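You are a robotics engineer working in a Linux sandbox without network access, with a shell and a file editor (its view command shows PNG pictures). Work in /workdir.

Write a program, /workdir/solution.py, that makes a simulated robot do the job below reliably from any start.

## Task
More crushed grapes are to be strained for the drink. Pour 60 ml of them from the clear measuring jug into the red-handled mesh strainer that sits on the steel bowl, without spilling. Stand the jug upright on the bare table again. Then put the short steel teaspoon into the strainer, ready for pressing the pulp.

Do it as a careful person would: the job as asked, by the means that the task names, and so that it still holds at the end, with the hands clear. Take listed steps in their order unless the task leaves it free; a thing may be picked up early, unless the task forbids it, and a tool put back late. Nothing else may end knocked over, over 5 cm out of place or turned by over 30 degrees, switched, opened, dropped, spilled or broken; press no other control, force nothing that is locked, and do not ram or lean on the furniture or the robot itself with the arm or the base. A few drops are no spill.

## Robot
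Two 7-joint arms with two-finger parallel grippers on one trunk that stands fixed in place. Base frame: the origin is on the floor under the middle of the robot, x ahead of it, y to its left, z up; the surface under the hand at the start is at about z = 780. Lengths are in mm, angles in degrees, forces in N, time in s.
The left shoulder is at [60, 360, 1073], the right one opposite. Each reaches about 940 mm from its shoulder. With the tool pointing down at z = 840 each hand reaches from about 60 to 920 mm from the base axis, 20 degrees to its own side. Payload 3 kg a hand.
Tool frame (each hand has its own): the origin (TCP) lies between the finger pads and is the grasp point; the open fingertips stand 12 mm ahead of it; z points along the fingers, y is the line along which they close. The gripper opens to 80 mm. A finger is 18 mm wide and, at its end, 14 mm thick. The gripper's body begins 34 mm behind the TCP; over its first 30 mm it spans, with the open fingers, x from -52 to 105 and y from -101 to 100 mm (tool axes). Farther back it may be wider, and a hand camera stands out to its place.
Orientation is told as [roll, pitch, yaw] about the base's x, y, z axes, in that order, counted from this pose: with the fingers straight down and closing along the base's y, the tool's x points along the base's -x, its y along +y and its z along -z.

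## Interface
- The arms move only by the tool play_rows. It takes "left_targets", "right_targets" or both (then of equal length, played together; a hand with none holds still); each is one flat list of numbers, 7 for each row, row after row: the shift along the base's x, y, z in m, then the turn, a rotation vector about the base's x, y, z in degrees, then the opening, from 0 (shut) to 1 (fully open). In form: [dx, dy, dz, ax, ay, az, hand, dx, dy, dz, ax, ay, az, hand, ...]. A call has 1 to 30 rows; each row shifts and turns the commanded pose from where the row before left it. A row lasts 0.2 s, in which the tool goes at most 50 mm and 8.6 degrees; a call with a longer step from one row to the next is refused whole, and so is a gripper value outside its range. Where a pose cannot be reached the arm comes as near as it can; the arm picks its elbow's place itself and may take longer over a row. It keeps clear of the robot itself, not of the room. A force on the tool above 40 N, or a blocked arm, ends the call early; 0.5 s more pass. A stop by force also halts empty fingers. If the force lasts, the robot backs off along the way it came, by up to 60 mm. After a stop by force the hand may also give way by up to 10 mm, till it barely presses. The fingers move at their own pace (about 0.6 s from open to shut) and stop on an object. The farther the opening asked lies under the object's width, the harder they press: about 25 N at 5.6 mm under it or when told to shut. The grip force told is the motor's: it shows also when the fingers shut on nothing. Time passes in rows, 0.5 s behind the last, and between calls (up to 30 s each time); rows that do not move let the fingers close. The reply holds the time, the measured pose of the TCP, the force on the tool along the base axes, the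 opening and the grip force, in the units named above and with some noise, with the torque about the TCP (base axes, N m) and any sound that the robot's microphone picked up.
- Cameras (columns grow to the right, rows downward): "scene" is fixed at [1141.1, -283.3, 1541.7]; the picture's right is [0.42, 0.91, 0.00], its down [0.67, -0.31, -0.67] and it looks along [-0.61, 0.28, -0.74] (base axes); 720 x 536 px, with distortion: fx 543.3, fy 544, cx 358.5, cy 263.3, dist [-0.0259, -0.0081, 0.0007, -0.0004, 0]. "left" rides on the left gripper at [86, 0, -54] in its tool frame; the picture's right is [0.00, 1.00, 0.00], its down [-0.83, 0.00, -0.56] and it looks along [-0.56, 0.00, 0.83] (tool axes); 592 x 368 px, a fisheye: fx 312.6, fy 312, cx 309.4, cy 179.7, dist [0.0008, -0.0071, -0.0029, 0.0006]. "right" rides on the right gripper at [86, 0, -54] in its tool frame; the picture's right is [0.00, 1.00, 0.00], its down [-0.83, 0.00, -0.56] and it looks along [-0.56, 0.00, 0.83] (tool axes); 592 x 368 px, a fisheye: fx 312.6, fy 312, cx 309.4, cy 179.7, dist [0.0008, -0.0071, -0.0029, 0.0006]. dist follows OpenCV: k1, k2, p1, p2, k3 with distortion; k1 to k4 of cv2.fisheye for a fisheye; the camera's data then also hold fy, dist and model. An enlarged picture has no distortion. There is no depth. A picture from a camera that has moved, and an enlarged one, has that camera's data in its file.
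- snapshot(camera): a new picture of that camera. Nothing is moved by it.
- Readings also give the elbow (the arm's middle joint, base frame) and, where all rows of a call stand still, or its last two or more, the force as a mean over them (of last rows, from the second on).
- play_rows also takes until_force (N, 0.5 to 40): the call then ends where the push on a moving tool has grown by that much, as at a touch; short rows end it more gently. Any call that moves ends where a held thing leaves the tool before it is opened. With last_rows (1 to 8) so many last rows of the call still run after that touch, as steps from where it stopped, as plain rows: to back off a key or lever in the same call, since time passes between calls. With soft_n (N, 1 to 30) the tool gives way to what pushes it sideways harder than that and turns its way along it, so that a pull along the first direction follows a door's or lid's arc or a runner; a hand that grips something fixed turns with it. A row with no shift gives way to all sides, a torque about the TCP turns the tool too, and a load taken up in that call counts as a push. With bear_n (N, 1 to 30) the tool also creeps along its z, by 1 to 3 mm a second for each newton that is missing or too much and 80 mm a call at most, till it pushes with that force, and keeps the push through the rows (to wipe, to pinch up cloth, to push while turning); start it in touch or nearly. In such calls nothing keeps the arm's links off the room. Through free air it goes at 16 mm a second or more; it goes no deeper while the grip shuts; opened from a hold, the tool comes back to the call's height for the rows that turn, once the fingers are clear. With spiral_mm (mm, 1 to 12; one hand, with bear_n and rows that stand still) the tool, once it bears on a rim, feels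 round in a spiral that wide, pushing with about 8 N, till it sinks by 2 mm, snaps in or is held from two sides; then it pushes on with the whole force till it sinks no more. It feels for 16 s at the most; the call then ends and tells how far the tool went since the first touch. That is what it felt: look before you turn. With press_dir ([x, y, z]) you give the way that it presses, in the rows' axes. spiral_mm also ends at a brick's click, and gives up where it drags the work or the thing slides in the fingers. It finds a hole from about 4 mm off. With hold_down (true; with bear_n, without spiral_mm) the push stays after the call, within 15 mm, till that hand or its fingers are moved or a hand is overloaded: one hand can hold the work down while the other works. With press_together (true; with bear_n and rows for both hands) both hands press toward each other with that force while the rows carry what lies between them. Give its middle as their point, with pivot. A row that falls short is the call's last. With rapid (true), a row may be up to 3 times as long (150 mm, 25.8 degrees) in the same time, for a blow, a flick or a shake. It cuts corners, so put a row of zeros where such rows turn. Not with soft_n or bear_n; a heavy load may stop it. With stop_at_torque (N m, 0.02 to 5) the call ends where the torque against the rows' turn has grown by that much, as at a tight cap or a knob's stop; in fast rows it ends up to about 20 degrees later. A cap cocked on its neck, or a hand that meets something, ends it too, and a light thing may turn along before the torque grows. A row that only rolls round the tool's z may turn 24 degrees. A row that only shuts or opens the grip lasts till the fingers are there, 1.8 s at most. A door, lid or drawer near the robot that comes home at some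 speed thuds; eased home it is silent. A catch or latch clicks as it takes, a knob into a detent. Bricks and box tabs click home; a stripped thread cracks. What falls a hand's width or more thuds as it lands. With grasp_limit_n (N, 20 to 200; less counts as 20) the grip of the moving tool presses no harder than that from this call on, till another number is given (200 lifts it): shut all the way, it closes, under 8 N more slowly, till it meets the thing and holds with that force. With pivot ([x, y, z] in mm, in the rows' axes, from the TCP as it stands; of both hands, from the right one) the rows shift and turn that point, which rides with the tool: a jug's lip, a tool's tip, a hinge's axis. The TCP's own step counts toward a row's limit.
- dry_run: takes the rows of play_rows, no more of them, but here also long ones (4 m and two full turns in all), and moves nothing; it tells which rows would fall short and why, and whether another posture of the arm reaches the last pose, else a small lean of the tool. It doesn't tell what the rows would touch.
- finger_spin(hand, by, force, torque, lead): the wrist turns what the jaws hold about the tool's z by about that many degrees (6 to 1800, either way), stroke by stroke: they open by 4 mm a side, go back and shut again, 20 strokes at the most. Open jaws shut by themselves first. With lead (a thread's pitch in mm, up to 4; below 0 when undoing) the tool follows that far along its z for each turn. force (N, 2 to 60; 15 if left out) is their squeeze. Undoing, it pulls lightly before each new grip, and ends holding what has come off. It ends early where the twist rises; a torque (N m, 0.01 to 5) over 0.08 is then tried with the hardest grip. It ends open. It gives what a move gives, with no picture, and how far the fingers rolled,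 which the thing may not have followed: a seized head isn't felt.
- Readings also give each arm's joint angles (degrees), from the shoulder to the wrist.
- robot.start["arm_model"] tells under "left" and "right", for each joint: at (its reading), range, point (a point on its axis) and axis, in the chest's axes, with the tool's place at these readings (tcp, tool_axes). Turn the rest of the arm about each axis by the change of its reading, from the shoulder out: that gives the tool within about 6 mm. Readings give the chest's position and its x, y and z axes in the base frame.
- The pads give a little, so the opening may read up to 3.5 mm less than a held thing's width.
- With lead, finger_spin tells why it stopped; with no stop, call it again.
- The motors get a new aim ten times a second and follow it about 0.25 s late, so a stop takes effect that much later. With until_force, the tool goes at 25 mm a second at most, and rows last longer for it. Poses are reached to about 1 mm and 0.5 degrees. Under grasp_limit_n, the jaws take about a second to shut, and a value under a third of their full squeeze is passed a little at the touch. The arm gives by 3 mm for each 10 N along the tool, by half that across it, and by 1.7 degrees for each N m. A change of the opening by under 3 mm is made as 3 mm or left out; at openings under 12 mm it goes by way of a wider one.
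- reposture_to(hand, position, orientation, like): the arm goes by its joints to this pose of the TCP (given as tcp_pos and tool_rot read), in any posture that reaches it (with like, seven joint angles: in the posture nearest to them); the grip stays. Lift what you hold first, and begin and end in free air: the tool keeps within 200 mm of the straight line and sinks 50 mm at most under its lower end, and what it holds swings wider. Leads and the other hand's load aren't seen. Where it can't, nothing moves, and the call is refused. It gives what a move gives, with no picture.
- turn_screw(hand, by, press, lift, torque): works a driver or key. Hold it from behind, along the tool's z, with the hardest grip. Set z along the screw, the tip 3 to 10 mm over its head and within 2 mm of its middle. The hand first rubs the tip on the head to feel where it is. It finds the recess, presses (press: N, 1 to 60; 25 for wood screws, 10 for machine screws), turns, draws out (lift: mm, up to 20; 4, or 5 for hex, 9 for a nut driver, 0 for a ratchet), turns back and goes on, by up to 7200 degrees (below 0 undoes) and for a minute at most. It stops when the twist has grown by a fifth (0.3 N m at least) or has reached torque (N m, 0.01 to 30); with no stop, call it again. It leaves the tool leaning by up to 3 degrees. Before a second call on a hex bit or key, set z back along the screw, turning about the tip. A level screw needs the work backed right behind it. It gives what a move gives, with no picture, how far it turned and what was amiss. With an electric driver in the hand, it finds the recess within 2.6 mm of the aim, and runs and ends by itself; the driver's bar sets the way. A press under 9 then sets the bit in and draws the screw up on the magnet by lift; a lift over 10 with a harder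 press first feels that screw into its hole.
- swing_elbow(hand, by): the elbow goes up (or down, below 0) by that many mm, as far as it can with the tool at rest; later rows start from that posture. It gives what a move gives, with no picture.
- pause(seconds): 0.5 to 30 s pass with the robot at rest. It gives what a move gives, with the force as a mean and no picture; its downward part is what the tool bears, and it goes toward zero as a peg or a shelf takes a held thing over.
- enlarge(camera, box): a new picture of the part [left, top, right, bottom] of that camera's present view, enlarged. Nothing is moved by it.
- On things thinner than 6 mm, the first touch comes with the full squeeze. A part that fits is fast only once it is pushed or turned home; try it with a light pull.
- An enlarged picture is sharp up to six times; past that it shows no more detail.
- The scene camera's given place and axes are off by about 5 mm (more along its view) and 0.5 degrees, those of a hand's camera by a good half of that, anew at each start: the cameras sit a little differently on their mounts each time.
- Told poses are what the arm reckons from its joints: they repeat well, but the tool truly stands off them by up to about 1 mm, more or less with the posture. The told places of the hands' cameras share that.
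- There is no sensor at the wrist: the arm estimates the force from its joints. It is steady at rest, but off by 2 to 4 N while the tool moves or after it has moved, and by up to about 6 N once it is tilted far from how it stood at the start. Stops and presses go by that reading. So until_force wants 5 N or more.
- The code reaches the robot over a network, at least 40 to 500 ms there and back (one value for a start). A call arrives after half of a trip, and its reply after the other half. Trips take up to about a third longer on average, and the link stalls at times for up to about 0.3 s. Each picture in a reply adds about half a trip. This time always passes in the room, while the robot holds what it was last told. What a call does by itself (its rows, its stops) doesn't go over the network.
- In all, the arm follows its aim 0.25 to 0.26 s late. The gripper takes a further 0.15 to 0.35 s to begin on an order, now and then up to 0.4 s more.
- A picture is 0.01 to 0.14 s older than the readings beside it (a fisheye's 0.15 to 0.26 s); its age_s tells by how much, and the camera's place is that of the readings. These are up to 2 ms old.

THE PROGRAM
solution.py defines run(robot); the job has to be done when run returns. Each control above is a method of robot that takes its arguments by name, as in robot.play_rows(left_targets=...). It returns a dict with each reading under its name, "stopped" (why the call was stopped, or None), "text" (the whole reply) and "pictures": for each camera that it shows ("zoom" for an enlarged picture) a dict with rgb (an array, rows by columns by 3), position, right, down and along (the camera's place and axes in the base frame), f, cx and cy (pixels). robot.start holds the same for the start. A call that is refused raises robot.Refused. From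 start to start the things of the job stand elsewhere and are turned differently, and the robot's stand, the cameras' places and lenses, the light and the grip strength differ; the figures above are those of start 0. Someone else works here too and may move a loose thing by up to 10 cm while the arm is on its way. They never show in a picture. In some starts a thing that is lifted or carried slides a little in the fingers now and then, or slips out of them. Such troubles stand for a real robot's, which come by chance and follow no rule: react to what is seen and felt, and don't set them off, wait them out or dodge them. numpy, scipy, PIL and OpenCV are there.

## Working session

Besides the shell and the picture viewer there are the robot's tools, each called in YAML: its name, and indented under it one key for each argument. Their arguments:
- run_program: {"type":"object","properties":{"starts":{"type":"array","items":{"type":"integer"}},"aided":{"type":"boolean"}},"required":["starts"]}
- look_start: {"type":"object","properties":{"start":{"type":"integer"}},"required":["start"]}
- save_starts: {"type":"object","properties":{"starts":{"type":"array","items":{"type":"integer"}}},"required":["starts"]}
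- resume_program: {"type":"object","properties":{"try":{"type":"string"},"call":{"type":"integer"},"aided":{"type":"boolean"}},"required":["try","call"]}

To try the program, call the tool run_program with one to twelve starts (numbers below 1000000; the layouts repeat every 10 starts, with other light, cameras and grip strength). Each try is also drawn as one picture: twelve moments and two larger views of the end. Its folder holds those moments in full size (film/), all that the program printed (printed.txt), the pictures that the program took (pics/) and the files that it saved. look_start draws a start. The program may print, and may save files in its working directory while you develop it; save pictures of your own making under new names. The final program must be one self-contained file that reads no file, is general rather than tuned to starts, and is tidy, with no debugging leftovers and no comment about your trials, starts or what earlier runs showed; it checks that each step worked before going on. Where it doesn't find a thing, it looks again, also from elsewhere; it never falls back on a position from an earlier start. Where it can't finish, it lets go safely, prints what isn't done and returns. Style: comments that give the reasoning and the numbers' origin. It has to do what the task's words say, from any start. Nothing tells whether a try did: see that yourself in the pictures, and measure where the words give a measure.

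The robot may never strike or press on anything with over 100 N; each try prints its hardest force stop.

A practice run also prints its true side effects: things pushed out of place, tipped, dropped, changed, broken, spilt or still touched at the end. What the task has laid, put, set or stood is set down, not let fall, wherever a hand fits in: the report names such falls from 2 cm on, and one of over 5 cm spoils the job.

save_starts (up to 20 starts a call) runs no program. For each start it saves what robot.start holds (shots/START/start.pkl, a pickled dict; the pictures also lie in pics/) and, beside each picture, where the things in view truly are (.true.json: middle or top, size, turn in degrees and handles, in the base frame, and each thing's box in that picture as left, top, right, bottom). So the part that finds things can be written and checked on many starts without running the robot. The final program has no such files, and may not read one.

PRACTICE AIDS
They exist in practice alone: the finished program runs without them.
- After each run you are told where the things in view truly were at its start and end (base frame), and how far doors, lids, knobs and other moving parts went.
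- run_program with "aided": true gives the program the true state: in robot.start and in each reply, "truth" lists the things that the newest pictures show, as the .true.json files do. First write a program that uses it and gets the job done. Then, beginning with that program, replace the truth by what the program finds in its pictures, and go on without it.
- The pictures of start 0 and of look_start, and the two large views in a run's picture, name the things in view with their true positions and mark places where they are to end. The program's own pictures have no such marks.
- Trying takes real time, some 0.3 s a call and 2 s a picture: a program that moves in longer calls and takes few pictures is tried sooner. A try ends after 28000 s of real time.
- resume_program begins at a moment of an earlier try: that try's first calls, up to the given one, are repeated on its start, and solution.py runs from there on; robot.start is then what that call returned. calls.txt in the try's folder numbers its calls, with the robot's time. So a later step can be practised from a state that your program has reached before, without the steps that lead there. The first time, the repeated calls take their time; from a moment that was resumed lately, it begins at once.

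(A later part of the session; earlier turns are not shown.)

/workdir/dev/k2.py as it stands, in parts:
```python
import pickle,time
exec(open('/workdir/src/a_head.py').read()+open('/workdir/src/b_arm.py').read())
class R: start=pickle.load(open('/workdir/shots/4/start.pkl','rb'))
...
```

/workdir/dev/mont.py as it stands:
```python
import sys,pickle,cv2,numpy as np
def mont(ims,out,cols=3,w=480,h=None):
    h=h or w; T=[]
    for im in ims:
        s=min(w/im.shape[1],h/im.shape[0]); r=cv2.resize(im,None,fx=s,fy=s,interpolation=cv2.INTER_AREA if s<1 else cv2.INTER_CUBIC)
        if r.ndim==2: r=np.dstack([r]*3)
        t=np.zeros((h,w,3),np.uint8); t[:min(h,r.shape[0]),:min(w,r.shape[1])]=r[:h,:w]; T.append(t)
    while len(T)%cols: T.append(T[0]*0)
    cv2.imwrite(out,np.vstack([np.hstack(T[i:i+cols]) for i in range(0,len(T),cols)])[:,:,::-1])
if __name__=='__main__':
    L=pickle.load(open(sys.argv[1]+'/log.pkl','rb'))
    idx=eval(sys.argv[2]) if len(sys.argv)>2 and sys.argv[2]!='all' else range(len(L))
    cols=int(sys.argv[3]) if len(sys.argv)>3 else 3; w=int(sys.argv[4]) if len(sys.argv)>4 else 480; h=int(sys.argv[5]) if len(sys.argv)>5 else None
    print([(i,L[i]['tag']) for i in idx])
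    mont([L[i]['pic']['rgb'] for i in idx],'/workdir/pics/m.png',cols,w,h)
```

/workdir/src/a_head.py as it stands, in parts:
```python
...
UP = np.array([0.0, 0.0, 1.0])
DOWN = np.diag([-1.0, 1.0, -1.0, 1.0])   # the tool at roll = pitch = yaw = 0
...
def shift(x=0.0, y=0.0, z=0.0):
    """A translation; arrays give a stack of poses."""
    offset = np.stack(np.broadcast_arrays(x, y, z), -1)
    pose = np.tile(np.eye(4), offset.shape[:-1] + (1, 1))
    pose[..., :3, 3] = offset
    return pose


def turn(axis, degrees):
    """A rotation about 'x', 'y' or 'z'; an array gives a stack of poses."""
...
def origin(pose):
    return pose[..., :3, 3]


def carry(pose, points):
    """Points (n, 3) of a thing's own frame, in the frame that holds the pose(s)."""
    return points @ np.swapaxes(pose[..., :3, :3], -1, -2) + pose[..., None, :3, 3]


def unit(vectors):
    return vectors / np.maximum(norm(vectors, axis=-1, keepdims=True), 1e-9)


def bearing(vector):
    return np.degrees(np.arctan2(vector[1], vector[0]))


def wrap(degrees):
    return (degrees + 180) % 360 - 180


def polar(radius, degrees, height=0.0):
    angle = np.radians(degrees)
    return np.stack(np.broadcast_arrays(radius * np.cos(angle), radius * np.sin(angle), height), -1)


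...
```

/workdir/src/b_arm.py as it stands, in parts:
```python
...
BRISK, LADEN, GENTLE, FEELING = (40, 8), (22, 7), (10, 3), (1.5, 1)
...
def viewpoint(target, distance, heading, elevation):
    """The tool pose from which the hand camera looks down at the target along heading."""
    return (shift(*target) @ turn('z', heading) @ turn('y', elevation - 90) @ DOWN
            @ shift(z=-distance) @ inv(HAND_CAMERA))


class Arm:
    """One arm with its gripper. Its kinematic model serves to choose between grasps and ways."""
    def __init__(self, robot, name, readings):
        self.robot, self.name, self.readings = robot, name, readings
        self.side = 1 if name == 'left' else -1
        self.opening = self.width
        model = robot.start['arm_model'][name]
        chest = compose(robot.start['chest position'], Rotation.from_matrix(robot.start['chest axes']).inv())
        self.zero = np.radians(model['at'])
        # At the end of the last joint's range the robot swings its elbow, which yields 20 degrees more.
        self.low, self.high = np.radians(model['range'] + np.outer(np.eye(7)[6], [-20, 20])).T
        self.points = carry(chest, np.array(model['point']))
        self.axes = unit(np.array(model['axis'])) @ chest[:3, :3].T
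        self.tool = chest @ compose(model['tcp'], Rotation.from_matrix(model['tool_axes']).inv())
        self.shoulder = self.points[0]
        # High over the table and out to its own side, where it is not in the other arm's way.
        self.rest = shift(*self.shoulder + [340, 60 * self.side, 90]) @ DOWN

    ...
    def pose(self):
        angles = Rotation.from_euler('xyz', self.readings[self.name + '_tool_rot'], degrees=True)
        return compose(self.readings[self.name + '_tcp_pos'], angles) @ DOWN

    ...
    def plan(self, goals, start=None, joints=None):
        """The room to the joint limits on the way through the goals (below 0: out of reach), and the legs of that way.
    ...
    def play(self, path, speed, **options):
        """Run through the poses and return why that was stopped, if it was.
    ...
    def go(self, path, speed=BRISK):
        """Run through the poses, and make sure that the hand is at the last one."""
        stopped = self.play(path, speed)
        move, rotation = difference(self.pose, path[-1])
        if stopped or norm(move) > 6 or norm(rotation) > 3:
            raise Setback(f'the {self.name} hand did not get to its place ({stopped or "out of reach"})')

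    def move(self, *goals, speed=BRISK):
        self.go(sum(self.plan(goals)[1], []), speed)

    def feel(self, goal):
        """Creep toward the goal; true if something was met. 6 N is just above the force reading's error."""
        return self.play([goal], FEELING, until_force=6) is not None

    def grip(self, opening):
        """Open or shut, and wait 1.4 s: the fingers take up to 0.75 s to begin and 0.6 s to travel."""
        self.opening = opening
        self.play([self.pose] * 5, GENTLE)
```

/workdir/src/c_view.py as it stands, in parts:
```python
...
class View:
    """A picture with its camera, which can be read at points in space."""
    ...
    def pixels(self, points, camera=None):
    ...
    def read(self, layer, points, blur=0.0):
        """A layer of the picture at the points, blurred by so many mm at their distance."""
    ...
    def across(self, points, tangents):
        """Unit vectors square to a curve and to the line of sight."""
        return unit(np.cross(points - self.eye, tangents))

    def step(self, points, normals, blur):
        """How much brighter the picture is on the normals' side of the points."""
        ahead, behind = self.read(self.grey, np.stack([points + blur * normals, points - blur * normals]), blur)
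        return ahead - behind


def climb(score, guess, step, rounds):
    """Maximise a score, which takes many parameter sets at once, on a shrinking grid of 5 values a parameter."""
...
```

View /workdir/pics/m.png

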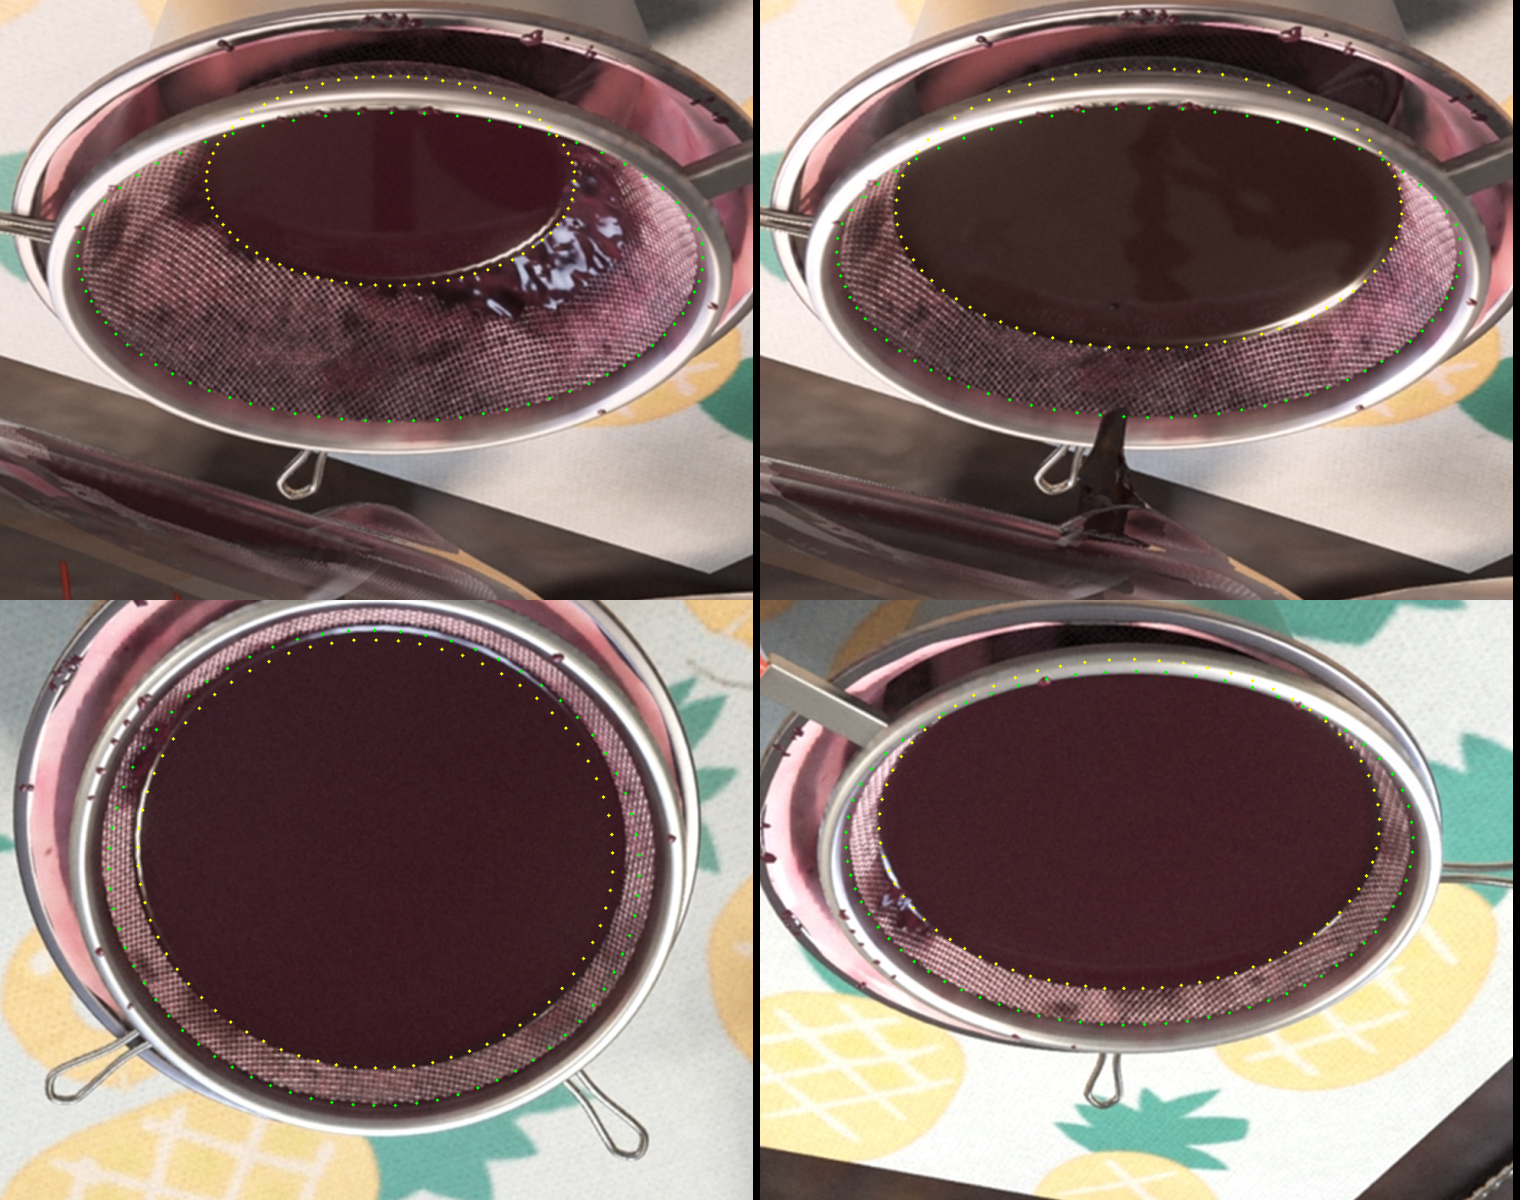

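```bash
cd /workdir; cat > dev/p1.py <<'E'
import pickle
# ---- first aided pipeline: gathers pictures
def mouth(v,C):
    out=polar(1,np.arange(0,360,.5)); P=C[...,None,:]+60*out; N=v.across(P,np.cross(UP,out))
    return P-np.maximum(2.3,3.6*(N*out).sum(-1)+3.8*N[...,2])[...,None]*N,N
def rough(g): return np.tanh(abs(g-np.roll(g,1,-1))/.08)
def rim_score(v,C,w):
    P,N=mouth(v,C[0]); P=P+(C-C[0])[:,None]; far=N[:,2]>0
    a,b=rough(v.read(v.grey,np.stack([P[:,far]-w*N[far],P[:,far]+w*N[far]])))
    return (a-b).mean(-1)+.5*np.tanh(v.step(P[:,~far][:,::4],N[~far][::4],w)/.8).mean(-1)
def fit_rim(v,S):
    d=unit(S-v.eye); r=unit(np.cross(d,UP)); B=np.array([r,np.cross(r,d),3*d]); x=np.zeros(3)
    for w,st in ((2,3.),(1,1.2),(.5,.5)):
        x,sc=climb(lambda X:rim_score(v,S+X@B,w),x,st,3)
    return S+x@B,sc
def pool(v,S,X,w=.6):
    out=polar(1,bearing(S-v.eye)+np.arange(-120,120,.7)); P=S+X[:,0,None,None]*out+X[:,1,None,None]*UP; N=v.across(P,np.cross(UP,out))
    t=(S[2]-P[...,2:])/(v.eye[2]-P[...,2:]); vis=norm((P+t*(v.eye-P)-S)[...,:2],axis=-1)<53
    a,b=rough(v.read(v.grey,np.stack([P+w*N,P-w*N])))
    return ((a-b)*vis).sum(-1)/np.maximum(vis.sum(-1),100)
LZ=np.arange(-32,-6,.2); LR=np.interp(LZ,[-36,-25,-18,-15,-10,-4],[21,35.5,43.5,46.5,50.8,55]); LV=np.cumsum(np.pi*LR**2*.2)/1000
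def level(v,S):
    s=pool(v,S,np.c_[LR,LZ],.8); k=np.convolve(s,np.ones(5)/5,'same').argmax(); return LV[k],s[k]
def jug_grasp(s,lean,z=123): return turn('z',-33.75*s)@shift(58.6-(145-z)*.063,0,z)@turn('y',3.6)@turn('z',90*s)@DOWN@turn('y',-lean)
def spoon_grasp(lean): return shift(28,0,1)@DOWN@turn('y',lean)@shift(9,0,-12)
def pouring(S,az,t):
    h=max(32,22+143*np.cos(np.radians(t))-21*np.sin(np.radians(t)))
    return shift(*S)@turn('z',az+180)@shift(6,0,h)@turn('y',-t)@shift(71,0,-143)
class Job:
    def __init__(s,robot):
        s.robot=robot; s.rd=dict(robot.start); s.arms=[Arm(robot,n,s.rd) for n in ('left','right')]; s.log=[]; s.T={}
        s.first={n:View(p) for n,p in robot.start['pictures'].items()}; s.mount={a.name:inv(a.pose)@s.first[a.name].camera for a in s.arms}
        s.note(robot.start)
    def note(s,r):
        t=r.get('truth'); t=t.get('things',t) if isinstance(t,dict) else t
        s.T.update({x['name']:x for x in t if x['name'] in ('measuring jug','mesh strainer','teaspoon')})
    def keep(s,tag,cam,r,k):
        s.note(r); s.log.append(dict(tag=tag,cam=cam,kind=k,pic=r['pictures'][k],truth=dict(s.T),time=s.rd['time'],pose={a.name:a.pose for a in s.arms})); return View(r['pictures'][k])
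    def snap(s,cam,tag): return s.keep(tag,cam,s.robot.snapshot(camera=cam),cam)
    def zoom(s,cam,P,rad,tag):
        v=s.first[cam]; c=v.camera if cam=='scene' else s.arms[cam=='right'].pose@s.mount[cam]
        d=unit(P-origin(c)); r=unit(np.cross(d,c[:3,1])); uv=v.pixels(P+polar(rad,np.arange(0,360,30))@np.array([r,np.cross(r,d),d]),c)
        lo,hi=np.clip(uv.min(0),0,v.size),np.clip(uv.max(0),0,v.size)
        if (hi-lo).min()<20: return None
        return s.keep(tag,cam,s.robot.enlarge(camera=cam,box=[int(x) for x in (*lo,*hi)]),'zoom')
    def jug(s):
        t=s.T['measuring jug']; return shift(*t['centre'][:2],780)@turn('z',t['yaw'])@shift(-15)
    def spoon(s):
        t=s.T['teaspoon']; return shift(*t['centre'][:2],780)@turn('z',t['yaw'])
    def S(s):
        t=s.T['mesh strainer']; return np.array([*t['centre'][:2],848])-polar(61.5,t['yaw']+270)+polar(3,t['yaw']+180)
    def rel(s,a,name,tag):
        t=s.T[name]; I=inv(a.pose)
        print(' ',tag,round(s.rd['time']),'w',a.width,s.rd[a.name+'_gripper_force'],carry(I,np.array([t['centre']]+t.get('handles',[]))).round().astype(int).tolist(),'tilt',t['tilt'],np.round(s.rd[a.name+'_joint angles']).astype(int).tolist())
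    def survey(s,names):
        for a in s.arms:
            a.opening=80; a.move(viewpoint((540,a.side*200,780),480,-a.side*25,64))
        for c in ('left','right','scene'): s.snap(c,'survey')
        for n in names:
            P,r={'jug':lambda:(origin(s.jug())+72*UP,125),'spoon':lambda:(origin(s.spoon()),95),'strainer':lambda:(s.S(),90)}[n]()
            for c in ('left','right','scene'): s.zoom(c,P,r,'survey '+n)
    def run(s):
        s.survey(['jug','spoon','strainer']); a,o=s.arms
        for k in range(5):
            J=s.jug(); S=s.S(); best=(-9,)
            o.move(o.rest)
            for lean in (22,12,32):
                G=jug_grasp(1,lean); g=J@G
                r1,legs=a.plan([g@shift(z=-130),g,shift(z=95)@g])
                r2,az=max((a.plan([pouring(S,az,t)@G for t in (45,75,105)])[0],az) for az in bearing(S-a.shoulder)+np.array([100,110]))
                if min(r1,r2,15)>best[0]: best=(min(r1,r2,15),lean,G,az,legs,r1,r2)
            _,lean,G,az,legs,r1,r2=best; print('jug lean',lean,'az',round(az),'room',round(r1),round(r2))
            a.opening=28; a.go(legs[0]); s.snap(a.name,'jug hover1'); s.zoom(a.name,origin(J)+100*UP,115,'jug hover1')
            if norm(origin(s.jug())-origin(J))<10:
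                a.move(J@G@shift(z=-55),speed=LADEN); s.snap(a.name,'jug hover2')
            if norm(origin(s.jug())-origin(J))>10:
                print('JUG MOVED at',s.log[-1]['tag'],origin(s.jug())-origin(J)); a.move(shift(z=60)@a.pose); s.survey(['jug']); continue
            if a.play([J@G],(5,1),until_force=8): print('BUMP')
            a.grip(0); s.snap(a.name,'jug shut'); s.rel(a,'measuring jug','shut')
            st=a.play([shift(z=95)@a.pose],GENTLE); s.snap(a.name,'jug lift'); s.rel(a,'measuring jug','lift')
            if not st: break
            print('LOST',st,origin(a.pose)-origin(J@G)); a.grip(28); a.move(J@G@shift(z=-130))
        s.zoom(o.name,S,120,'strainer rest'); S=s.S()
        s.snap(o.name,'bare'); s.snap('scene','bare')
        P=lambda t:pouring(S,az,t)@G
        a.move(P(45),speed=LADEN); s.snap(a.name,'jug 45'); s.rel(a,'measuring jug','45')
        a.go([P(t) for t in (50,55,60,65)],GENTLE)
        o.move(viewpoint(S,380,az-45,32)); v=s.zoom(o.name,S-5*UP,75,'pool 65'); C,sc=fit_rim(v,S); V0,ps=level(v,C); print('rim',(C-S).round(1),round(sc,2),'V0',round(V0,1),round(ps,2))
        t=65; V=0; rate=0; t0=s.rd['time']; series=[]
        while t<112 and len(series)<70:
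            t+= (3 if t<74 else 2) if V<4 else (1 if rate<2 else 0)
            a.go([P(t)],GENTLE); v=s.zoom(o.name,S-5*UP,75,'pool %d'%t); W,ps=level(v,C); W-=V0
            dt=s.rd['time']-t0; t0=s.rd['time']; rate=(W-V)/dt; V=W; series.append('%.1f:%d:%.0f'%(t0,t,V))
            if V+rate*(1+.4*dt)>60: break
        print(' '.join(series))
        a.go([P(x) for x in np.linspace(t,t-20,5)[1:]],LADEN); print('after',[round(level(s.zoom(o.name,S-5*UP,75,'pool after'),C)[0]-V0,1) for k in range(2)])
        s.snap(a.name,'jug after'); s.rel(a,'measuring jug','after')
        a.go([P(x) for x in np.linspace(t-20,45,6)[1:]],GENTLE); o.move(o.rest); s.snap(o.name,'bare2'); s.snap('scene','bare2')
        a.move(shift(z=95)@J@G,speed=LADEN); a.move(shift(z=28)@J@G,speed=GENTLE); s.snap(a.name,'jug back'); s.rel(a,'measuring jug','back')
        hit=a.feel(shift(z=-6)@J@G); print('down',hit,(origin(a.pose)-origin(J@G)).round(1),s.rd[a.name+'_ft_force'])
        a.grip(28); a.move(a.pose@shift(z=-130),speed=LADEN); s.snap(a.name,'jug set'); a.move(a.rest)
        for k in range(5):
            s.snap('scene','pre spoon'); s.snap('right','pre spoon')
            Q=s.spoon(); S=s.S(); best=(-9,)
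            for lean in (20,30):
              for a in sorted(s.arms,key=lambda a:norm(a.shoulder-origin(Q))):
                G=spoon_grasp(lean); g=Q@G; r1,legs=a.plan([shift(z=130)@g,g])
                for off in (30,15,45,0):
                    h=bearing(a.shoulder-S)+off*a.side
                    if abs(wrap(h-158))<28: continue
                    D=shift(*S)@turn('z',h)@shift(60,0,8)@turn('y',-15)@shift(-18,0,-5); r2=a.plan([shift(z=80)@D@G,D@G])[0]
                    if min(r1,r2,20)>best[0]: best=(min(r1,r2,20),a,lean,G,D,legs,r1,r2,h)
            _,a,lean,G,D,legs,r1,r2,h=best; o=s.arms[a is s.arms[0]]; print('spoon',a.name,lean,round(h),'room',round(r1),round(r2))
            o.move(o.rest); a.opening=30; a.go(legs[0]); s.snap(a.name,'spoon hover1'); s.zoom(a.name,origin(Q),90,'spoon hover1')
            if norm(origin(s.spoon())-origin(Q))<10:
                a.move(shift(z=25)@Q@G,speed=LADEN); s.snap(a.name,'spoon hover2')
            if norm(origin(s.spoon())-origin(Q))>10:
                print('SPOON MOVED at',s.log[-1]['tag'],origin(s.spoon())-origin(Q)); a.move(shift(z=150)@Q@G); s.survey(['spoon']); continue
            a.move(shift(z=7)@Q@G,speed=GENTLE); hit=a.feel(shift(z=-7)@Q@G); print('table',hit,(origin(a.pose)-origin(Q@G)).round(1),s.rd[a.name+'_ft_force'],end=' ')
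            a.move(shift(z=1)@a.pose); print((origin(a.pose)-origin(Q@G)).round(1),s.rd[a.name+'_ft_force'])
            a.grip(0); s.snap(a.name,'spoon shut'); s.rel(a,'teaspoon','shut')
            st=a.play([shift(z=190)@a.pose],GENTLE); s.snap(a.name,'spoon lift'); s.rel(a,'teaspoon','lift')
            if st or a.width<1: print('LOST',st,origin(a.pose)-origin(Q@G)); a.grip(30); a.move(shift(z=150)@Q@G); continue
            a.move(shift(z=110)@D@G,speed=LADEN); s.snap(a.name,'spoon over'); s.rel(a,'teaspoon','over')
            a.move(shift(z=15)@D@G,speed=GENTLE); hit=a.feel(D@G); s.snap(a.name,'spoon in'); s.rel(a,'teaspoon','in %s'%hit); c0=s.T['teaspoon']['centre']
            a.grip(30); a.move(shift(z=110)@D@G,speed=LADEN); s.snap(a.name,'spoon left'); s.zoom(a.name,S+polar(25,h),100,'spoon left')
            t=s.T['teaspoon']; print('spoon',(c0-S).round(),(t['centre']-S).round(),t['yaw'],t['tilt'],'strainer moved',(s.S()-S).round()); a.move(a.rest); s.zoom('scene',S,120,'end'); break
def run(robot):
    j=Job(robot)
    try: j.run()
    except Setback as e: print('SETBACK',e,j.log[-1]['tag'],j.rd['text'][:300])
    finally: pickle.dump(j.log,open('log.pkl','wb')); print(' '*2500)
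E
python3 - <<'E'
s=open('/workdir/src/b_arm.py').read()
s=s.replace("self.rest = shift(*self.shoulder + [340, 60 * self.side, 90]) @ DOWN","self.rest = shift(*self.shoulder + [340, 170 * self.side, 120]) @ turn('z', -60 * self.side) @ DOWN")
open('/workdir/src/b_arm.py','w').write(s)
E
cat src/a_head.py src/b_arm.py src/c_view.py dev/p1.py > solution.py
```

```text
(no output)
```

run_program:
  starts: [0]
  aided: true

```text
start 0: the program ran to its end; ended at 147 s after 129 calls; force stops 0; side effects: none; picture: runs/013_start0/film.png
truly, at the start (base frame, mm): measuring jug middle [516.0, 4.0, 852.0], turned -24.0 degrees; mesh strainer middle [793.0, 21.0, 830.0], turned -112.0 degrees; dark wooden table top [870.0, 0.0, 780.0], turned -90.0 degrees; teaspoon middle [565.0, -220.0, 784.0], turned 12.0 degrees; black grape middle [724.0, 340.0, 791.0], turned -83.0 degrees; black grape middle [715.0, 364.0, 790.0], turned -174.0 degrees; black grape middle [710.0, 391.0, 791.0], turned 67.0 degrees; black grape middle [756.0, 336.0, 791.0], turned 39.0 degrees; black grape middle [728.0, 407.0, 790.0], turned 144.0 degrees; black grape middle [757.0, 369.0, 791.0], turned 119.0 degrees; grape dish middle [760.0, 375.0, 798.0], turned -90.0 degrees; black grape middle [755.0, 395.0, 790.0], turned -19.0 degrees; black grape middle [794.0, 331.0, 791.0], turned -145.0 degrees; black grape middle [786.0, 353.0, 790.0], turned -62.0 degrees; black grape middle [750.0, 422.0, 790.0], turned 12.0 degrees; black grape middle [780.0, 381.0, 791.0], turned -44.0 degrees
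truly, at the end (base frame, mm): measuring jug middle [515.0, 3.0, 852.0], turned -24.0 degrees; mesh strainer middle [792.0, 21.0, 830.0], turned -113.0 degrees; teaspoon middle [801.0, -8.0, 842.0], turned -170.0 degrees
truly, parts that move: right table drawer slides from 0 (shut) to 320 (open) mm: 0 at the start, 0 to 0 on the way, 0 at the end; left table drawer slides from 0 (shut) to 320 (open) mm: 0 at the start, 0 to 0 on the way, 0 at the end
```

```bash
cd /workdir; sed 's/np.float64//g; s/  */ /g' runs/013*/printed.txt
```

```text
jug lean 22 az 86 room 33 28
 shut 21 w 2.9 25.0 [[12, 41, 53], [-34, -26, 58]] tilt 0 [19, 28, 28, 111, -46, 53, 106]
 lift 25 w 2.9 24.6 [[18, 40, 73], [-28, -27, 77]] tilt 2 [17, 18, 31, 109, -37, 60, 98]
 45 31 w 2.9 25.4 [[21, 39, 77], [-25, -27, 84]] tilt 44 [-7, 77, 71, 61, -34, 30, -2]
rim [ 0.2 -5.9 1.8] 0.57 V0 21.7 0.2
38.7:68:-1 40.2:71:-1 41.6:74:0 43.0:76:-1 44.4:78:-1 45.8:80:-1 47.1:82:-1 48.5:84:-1 49.9:86:-1 51.4:88:-1 52.7:90:-1 54.1:92:6 55.5:92:11 57.0:92:16 58.4:92:19 59.7:92:22 61.1:92:25 62.5:92:28 63.9:93:30 65.2:94:32 66.6:95:38 68.1:95:39 69.5:96:43 70.9:96:46 72.2:97:50 73.6:97:52 75.0:98:57
after [(62.2), (60.7)]
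 after 77 w 2.9 24.6 [[23, 42, 76], [-23, -24, 85]] tilt 76 [-15, 75, 67, 70, 49, 28, -68]
 back 93 w 2.6 24.6 [[24, 39, 78], [-22, -27, 84]] tilt 2 [91, 32, -50, 113, 2, 44, 76]
down True [ 0.1 -0.9 28.3] [0.1, -0.3, -0.1]
spoon right 20 -171 room 37 37
table True [-0.1 0.3 -0.6] [0.1, 1.3, 0.6] [-0. 0.2 0.4] [0.0, 0.8, -0.2]
 shut 119 w 6.4 24.6 [[18, 1, 19]] tilt 2 [16, 34, -1, 110, 2, 55, 2]
 lift 124 w 5.8 24.8 [[13, 0, 20]] tilt 4 [16, 16, -1, 107, 1, 77, 2]
 over 131 w 5.4 25.0 [[11, 0, 19]] tilt 19 [15, 59, 25, 45, -24, 75, -156]
 in False 137 w 5.4 24.8 [[11, -1, 19]] tilt 20 [14, 65, 24, 50, -26, 64, -155]
spoon [-50. -7. 2.] [-49. -8. -6.] -170.0 25 strainer moved [0. 0. 0.]
 
```

View /workdir/runs/013_start0/film.png

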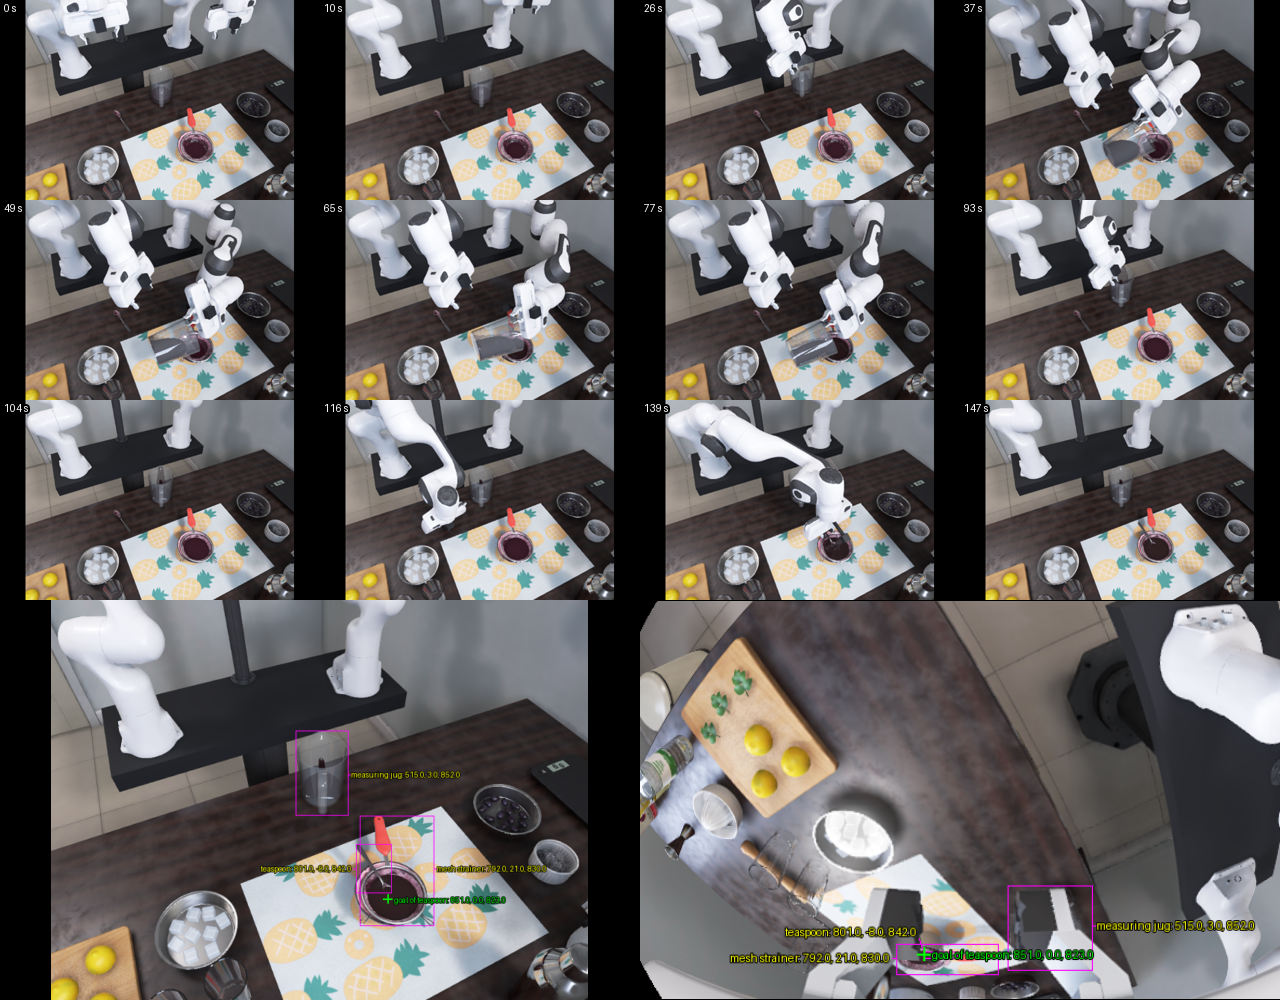

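```bash
cd /workdir; cat > dev/mt.py <<'E'
import sys,pickle,glob,re
from mont import mont
ims=[]
for d in sorted(sum((glob.glob('/workdir/runs/'+p+'_*') for p in sys.argv[1].split(',')),[])):
    L=pickle.load(open(d+'/log.pkl','rb'))
    sel=[e for e in L if re.search(sys.argv[2],e['tag']+'/'+e['cam']+'/'+e['kind'])]
    if len(sys.argv)>6: sel=eval('sel['+sys.argv[6]+']')
    print(d[14:],[e['tag'] for e in sel]); ims+=[e['pic']['rgb'] for e in sel]
mont(ims,'/workdir/pics/m.png',*map(int,sys.argv[3:6]))
E
python3 dev/mt.py 013 '^jug' 3 540 340; ls -l --time-style=full-iso runs/013_start0/pics | awk '{print $7,$9}' | grep png | cut -c1-8,19-40 | tr '\n' ' '
```

```text
013_start0 ['jug hover1', 'jug hover1', 'jug hover2', 'jug shut', 'jug lift', 'jug 45', 'jug after', 'jug back', 'jug set']
00:00:00 000_left.png 00:00:00 000_right.png 00:00:00 000_scene.png 00:00:00 003_left.png 00:00:00 004_right.png 00:00:00 005_scene.png 00:00:00 006_zoom.png 00:00:00 007_zoom.png 00:00:00 008_zoom.png 00:00:00 009_zoom.png 00:00:00 010_zoom.png 00:00:00 011_zoom.png 00:00:00 012_zoom.png 00:00:00 013_zoom.png 00:00:00 014_zoom.png 00:00:00 018_left.png 00:00:00 019_zoom.png 00:00:00 022_left.png 00:00:00 026_left.png 00:00:00 028_left.png 00:00:00 029_zoom.png 00:00:00 030_right.png 00:00:00 031_scene.png 00:00:00 033_left.png 00:00:00 038_zoom.png 00:00:00 040_zoom.png 00:00:00 042_zoom.png 00:00:00 044_zoom.png 00:00:00 047_zoom.png 00:00:00 049_zoom.png 00:00:00 051_zoom.png 00:00:00 053_zoom.png 00:00:00 056_zoom.png 00:00:00 058_zoom.png 00:00:00 060_zoom.png 00:00:00 062_zoom.png 00:00:00 065_zoom.png 00:00:00 067_zoom.png 00:00:00 069_zoom.png 00:00:00 071_zoom.png 00:00:00 074_zoom.png 00:00:00 076_zoom.png 00:00:00 078_zoom.png 00:00:00 080_zoom.png 00:00:00 083_zoom.png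 00:00:00 085_zoom.png 00:00:00 087_zoom.png 00:00:00 089_zoom.png 00:00:00 092_zoom.png 00:00:00 094_zoom.png 00:00:00 096_zoom.png 00:00:00 098_zoom.png 00:00:00 101_zoom.png 00:00:00 102_zoom.png 00:00:00 103_left.png 00:00:00 107_right.png 00:00:00 108_scene.png 00:00:00 112_left.png 00:00:00 117_left.png 00:00:00 119_scene.png 00:00:00 120_right.png 00:00:00 123_right.png 00:00:00 124_zoom.png 00:00:00 127_right.png 00:00:00 133_right.png 00:00:00 136_right.png 00:00:00 139_right.png 00:00:00 142_right.png 00:00:00 146_right.png 00:00:00 147_zoom.png 00:00:00 149_zoom.png 
```

View /workdir/pics/m.png

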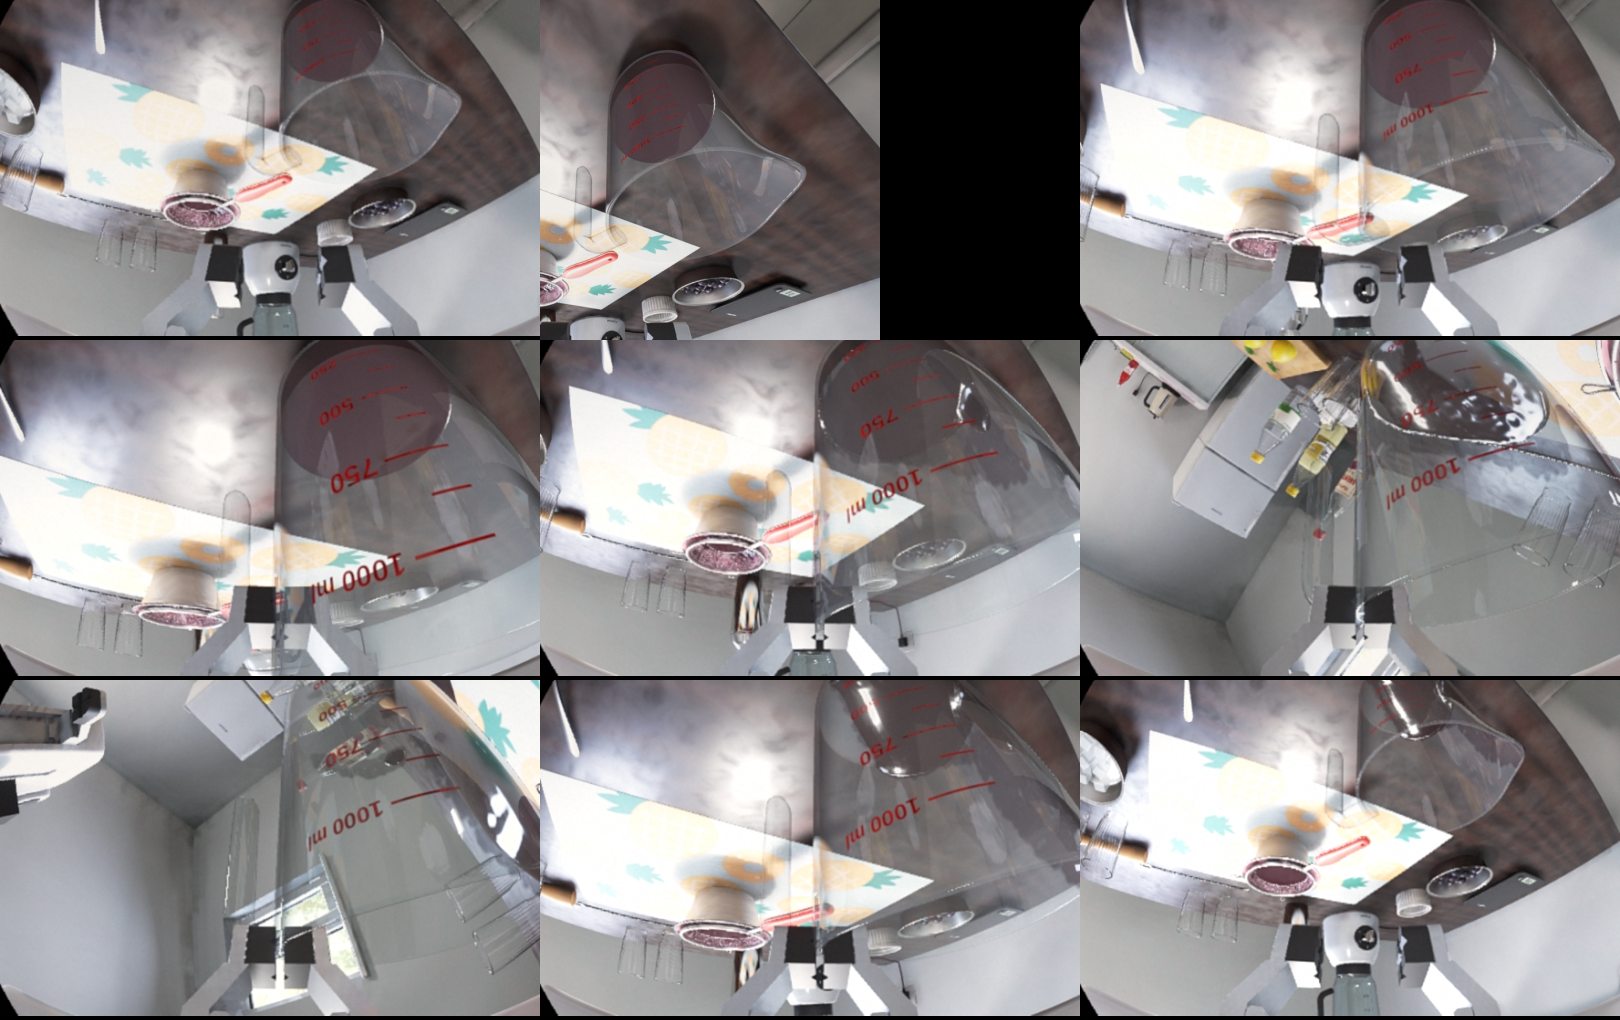

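```bash
cd /workdir; python3 - <<'E'
s=open('dev/p1.py').read()
s=s.replace("t+= (3 if t<74 else 2) if V<4","t+= (5 if t<84 else 2) if V<4")
s=s.replace("shift(z=28)@J@G","shift(z=38)@J@G").replace("shift(-18,0,-5)","shift(-25,0,-5)").replace("+polar(3,t['yaw']+180)","")
s=s.replace("st=a.play([shift(z=95)@a.pose],GENTLE); s.snap(a.name,'jug lift');","""s.rd['truth']=None; st=a.play([shift(z=95)@a.pose],GENTLE)
            if s.rd['truth']: s.note(s.rd); s.rel(a,'measuring jug','nopic')
            s.snap(a.name,'jug lift');""")
s=s.replace("s.snap(o.name,'bare'); s.snap('scene','bare')","pass").replace("s.snap('scene','pre spoon'); s.snap('right','pre spoon')","pass")
s=s.replace("j=Job(robot)","j=Job(robot); t0=time.time()").replace("print(' '*2500)","print('real',round(time.time()-t0),time.ctime(t0)); print(' '*2500)")
open('dev/p1.py','w').write(s)
E
cat src/a_head.py src/b_arm.py src/c_view.py dev/p1.py > solution.py
```

```text
(no output)
```

run_program:
  starts: [1,2,3,5,16,8]
  aided: true

```text
start 1: the program ran to its end; ended at 125 s after 109 calls; force stops 0; side effects: none; picture: runs/014_start1/film.png
truly, at the start (base frame, mm): measuring jug middle [510.0, 398.0, 852.0], turned 161.0 degrees; mesh strainer middle [793.0, 121.0, 830.0], turned -112.0 degrees; teaspoon middle [436.0, -189.0, 784.0], turned -92.0 degrees; ice cube middle [714.0, -239.0, 792.0], turned -104.0 degrees; ice cube middle [703.0, -267.0, 792.0], turned 148.0 degrees; ice cube middle [740.0, -217.0, 792.0], turned 102.0 degrees; ice cube middle [756.0, -246.0, 792.0], turned 146.0 degrees; ice dish middle [745.0, -265.0, 798.0], turned -90.0 degrees; ice cube middle [716.0, -302.0, 792.0], turned 147.0 degrees
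truly, at the end (base frame, mm): measuring jug middle [511.0, 400.0, 852.0], turned 161.0 degrees; mesh strainer middle [789.0, 125.0, 830.0], turned -117.0 degrees; dark wooden table top [870.0, 100.0, 780.0], turned -90.0 degrees; teaspoon middle [808.0, 90.0, 841.0], turned -168.0 degrees
truly, parts that move: kitchen scale tare button slides from 0 (shut) to 2 (open) mm: -0 at the start, -0 to -0 on the way, -0 at the end; left table drawer slides from 0 (shut) to 320 (open) mm: 0 at the start, 0 to 0 on the way, 0 at the end

start 2: the program ran to its end; ended at 132 s after 108 calls; force stops 0; side effects: none; picture: runs/014_start2/film.png
truly, at the start (base frame, mm): measuring jug middle [473.0, 144.0, 852.0], turned -142.0 degrees; mesh strainer middle [743.0, 71.0, 830.0], turned -112.0 degrees; dark wooden table top [820.0, 50.0, 780.0], turned -90.0 degrees; teaspoon middle [384.0, -347.0, 784.0], turned -109.0 degrees; ice cube middle [664.0, -289.0, 792.0], turned -104.0 degrees; ice cube middle [653.0, -317.0, 792.0], turned 148.0 degrees; black grape middle [674.0, 390.0, 791.0], turned -83.0 degrees; black grape middle [665.0, 414.0, 790.0], turned -174.0 degrees; ice cube middle [690.0, -267.0, 792.0], turned 102.0 degrees; black grape middle [706.0, 385.0, 791.0], turned 39.0 degrees; black grape middle [660.0, 441.0, 791.0], turned 67.0 degrees; ice cube middle [666.0, -352.0, 792.0], turned 147.0 degrees; black grape middle [707.0, 418.0, 791.0], turned 119.0 degrees; ice dish middle [695.0, -315.0, 798.0], turned -90.0 degrees; grape dish middle [710.0, 425.0, 798.0], turned -90.0 degrees; ice cube middle [706.0, -296.0, 792.0], turned 146.0 degrees
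truly, at the end (base frame, mm): measuring jug middle [471.0, 143.0, 852.0], turned -142.0 degrees; mesh strainer middle [742.0, 71.0, 830.0], turned -112.0 degrees; teaspoon middle [760.0, 39.0, 841.0], turned -165.0 degrees

start 3: the program ran to its end; ended at 140 s after 101 calls; force stops 0; side effects: strainer was pushed out of place; picture: runs/014_start3/film.png
truly, at the start (base frame, mm): measuring jug middle [486.0, 443.0, 852.0], turned 144.0 degrees; mesh strainer middle [743.0, 121.0, 830.0], turned -112.0 degrees; dark wooden table top [820.0, 100.0, 780.0], turned -90.0 degrees; teaspoon middle [461.0, -33.0, 784.0], turned -88.0 degrees; ice cube middle [690.0, -217.0, 792.0], turned 102.0 degrees; ice cube middle [664.0, -239.0, 792.0], turned -104.0 degrees; ice cube middle [706.0, -246.0, 792.0], turned 146.0 degrees; ice cube middle [653.0, -267.0, 792.0], turned 148.0 degrees; ice dish middle [695.0, -265.0, 798.0], turned -90.0 degrees; ice cube middle [695.0, -278.0, 792.0], turned 132.0 degrees; ice cube middle [740.0, -251.0, 792.0], turned 3.0 degrees; ribbed glass middle [840.0, -235.0, 838.0], turned -90.0 degrees; ice cube middle [666.0, -302.0, 792.0], turned 147.0 degrees; ice cube middle [733.0, -290.0, 792.0], turned -3.0 degrees; ice cube middle [701.0, -311.0, 792.0], turned -140.0 degrees; ribbed glass middle [850.0, -330.0, 838.0], turned -73.0 degrees
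truly, at the end (base frame, mm): measuring jug middle [504.0, 450.0, 852.0], turned 144.0 degrees; mesh strainer middle [758.0, 143.0, 830.0], turned -144.0 degrees; teaspoon middle [473.0, -20.0, 784.0], turned -61.0 degrees; ice cube middle [664.0, -239.0, 792.0], turned -104.0 degrees; ice cube middle [690.0, -217.0, 792.0], turned 102.0 degrees; ice cube middle [653.0, -267.0, 792.0], turned 148.0 degrees; ice cube middle [706.0, -246.0, 792.0], turned 146.0 degrees; ice dish middle [695.0, -265.0, 798.0], turned -90.0 degrees; ice cube middle [695.0, -278.0, 792.0], turned 132.0 degrees; ice cube middle [666.0, -302.0, 792.0], turned 147.0 degrees; steel bowl middle [795.0, 92.0, 812.0], turned -120.0 degrees; ice cube middle [740.0, -251.0, 792.0], turned 3.0 degrees; pineapple print placemat middle [798.0, 100.0, 781.0], its own corners [[618.0, 360.0, 781.0], [618.0, -160.0, 781.0], [978.0, -160.0, 781.0], [978.0, 360.0, 781.0]], 100% lying open; ice cube middle [701.0, -311.0, 792.0], turned -140.0 degrees; ice cube middle [733.0, -290.0, 792.0], turned -3.0 degrees; ribbed glass middle [840.0, -235.0, 838.0], turned -90.0 degrees
truly, parts that move: kitchen scale tare button slides from 0 (shut) to 2 (open) mm: -0 at the start, -0 to -0 on the way, -0 at the end

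start 5: the program ran to its end; ended at 158 s after 102 calls; force stops 0; side effects: none; picture: runs/014_start5/film.png
truly, at the start (base frame, mm): measuring jug middle [486.0, 173.0, 852.0], turned 11.0 degrees; mesh strainer middle [743.0, 71.0, 830.0], turned -112.0 degrees; teaspoon middle [512.0, -159.0, 784.0], turned -9.0 degrees; ice cube middle [664.0, -289.0, 792.0], turned -104.0 degrees; ice cube middle [690.0, -267.0, 792.0], turned 102.0 degrees; ice cube middle [653.0, -317.0, 792.0], turned 148.0 degrees; ice cube middle [706.0, -296.0, 792.0], turned 146.0 degrees; ice dish middle [695.0, -315.0, 798.0], turned -90.0 degrees; ice cube middle [666.0, -352.0, 792.0], turned 147.0 degrees; ice cube middle [695.0, -328.0, 792.0], turned 132.0 degrees; ice cube middle [740.0, -301.0, 792.0], turned 3.0 degrees; ice cube middle [701.0, -361.0, 792.0], turned -140.0 degrees; ice cube middle [733.0, -340.0, 792.0], turned -3.0 degrees
truly, at the end (base frame, mm): measuring jug middle [489.0, 173.0, 852.0], turned 11.0 degrees; mesh strainer middle [742.0, 71.0, 830.0], turned -112.0 degrees; teaspoon middle [764.0, 39.0, 841.0], turned -166.0 degrees

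start 16: the program ran to its end; ended at 136 s after 112 calls; force stops 0; side effects: none; picture: runs/014_start16/film.png
truly, at the start (base frame, mm): measuring jug middle [386.0, 79.0, 852.0], turned 73.0 degrees; mesh strainer middle [693.0, 71.0, 830.0], turned -112.0 degrees; dark wooden table top [770.0, 50.0, 780.0], turned -90.0 degrees; teaspoon middle [493.0, -186.0, 784.0], turned -174.0 degrees; ice cube middle [640.0, -267.0, 792.0], turned 102.0 degrees; ice cube middle [614.0, -289.0, 792.0], turned -104.0 degrees; ice cube middle [656.0, -296.0, 792.0], turned 146.0 degrees; ice cube middle [603.0, -317.0, 792.0], turned 148.0 degrees; ice dish middle [645.0, -315.0, 798.0], turned -90.0 degrees; ribbed glass middle [790.0, -285.0, 838.0], turned -90.0 degrees; ice cube middle [690.0, -301.0, 792.0], turned 3.0 degrees; ice cube middle [645.0, -328.0, 792.0], turned 132.0 degrees; ice cube middle [616.0, -352.0, 792.0], turned 147.0 degrees; black grape middle [624.0, 390.0, 791.0], turned -83.0 degrees; ice cube middle [683.0, -340.0, 792.0], turned -3.0 degrees; ice cube middle [651.0, -361.0, 792.0], turned -140.0 degrees
truly, at the end (base frame, mm): measuring jug middle [387.0, 81.0, 852.0], turned 73.0 degrees; mesh strainer middle [692.0, 71.0, 830.0], turned -112.0 degrees; dark wooden table top [770.0, 50.0, 780.0], turned -90.0 degrees; teaspoon middle [714.0, 35.0, 841.0], turned -159.0 degrees; kitchen scale tare button middle [594.0, 615.0, 799.0], slid to -0.0 (shut 0.0, open 2.0); lemon half middle [625.0, -495.0, 813.0], turned -90.0 degrees
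truly, parts that move: left table drawer slides from 0 (shut) to 320 (open) mm: 0 at the start, 0 to 0 on the way, 0 at the end; kitchen scale tare button slides from 0 (shut) to 2 (open) mm: -0 at the start, -0 to -0 on the way, -0 at the end

start 8: the program ran to its end; ended at 139 s after 128 calls; force stops 0; side effects: none; picture: runs/014_start8/film.png
truly, at the start (base frame, mm): measuring jug middle [411.0, 384.0, 852.0], turned -52.0 degrees; mesh strainer middle [693.0, 71.0, 830.0], turned -112.0 degrees; dark wooden table top [770.0, 50.0, 780.0], turned -90.0 degrees; teaspoon middle [498.0, 149.0, 784.0], turned 75.0 degrees; black grape middle [624.0, 390.0, 791.0], turned -83.0 degrees; black grape middle [615.0, 414.0, 790.0], turned -174.0 degrees
truly, at the end (base frame, mm): measuring jug middle [411.0, 383.0, 852.0], turned -52.0 degrees; mesh strainer middle [692.0, 71.0, 830.0], turned -112.0 degrees; dark wooden table top [770.0, 50.0, 780.0], turned -90.0 degrees; teaspoon middle [714.0, 35.0, 841.0], turned -159.0 degrees; lemon half middle [625.0, -495.0, 813.0], turned -90.0 degrees
truly, parts that move: kitchen scale tare button slides from 0 (shut) to 2 (open) mm: -0 at the start, -0 to -0 on the way, -0 at the end
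```

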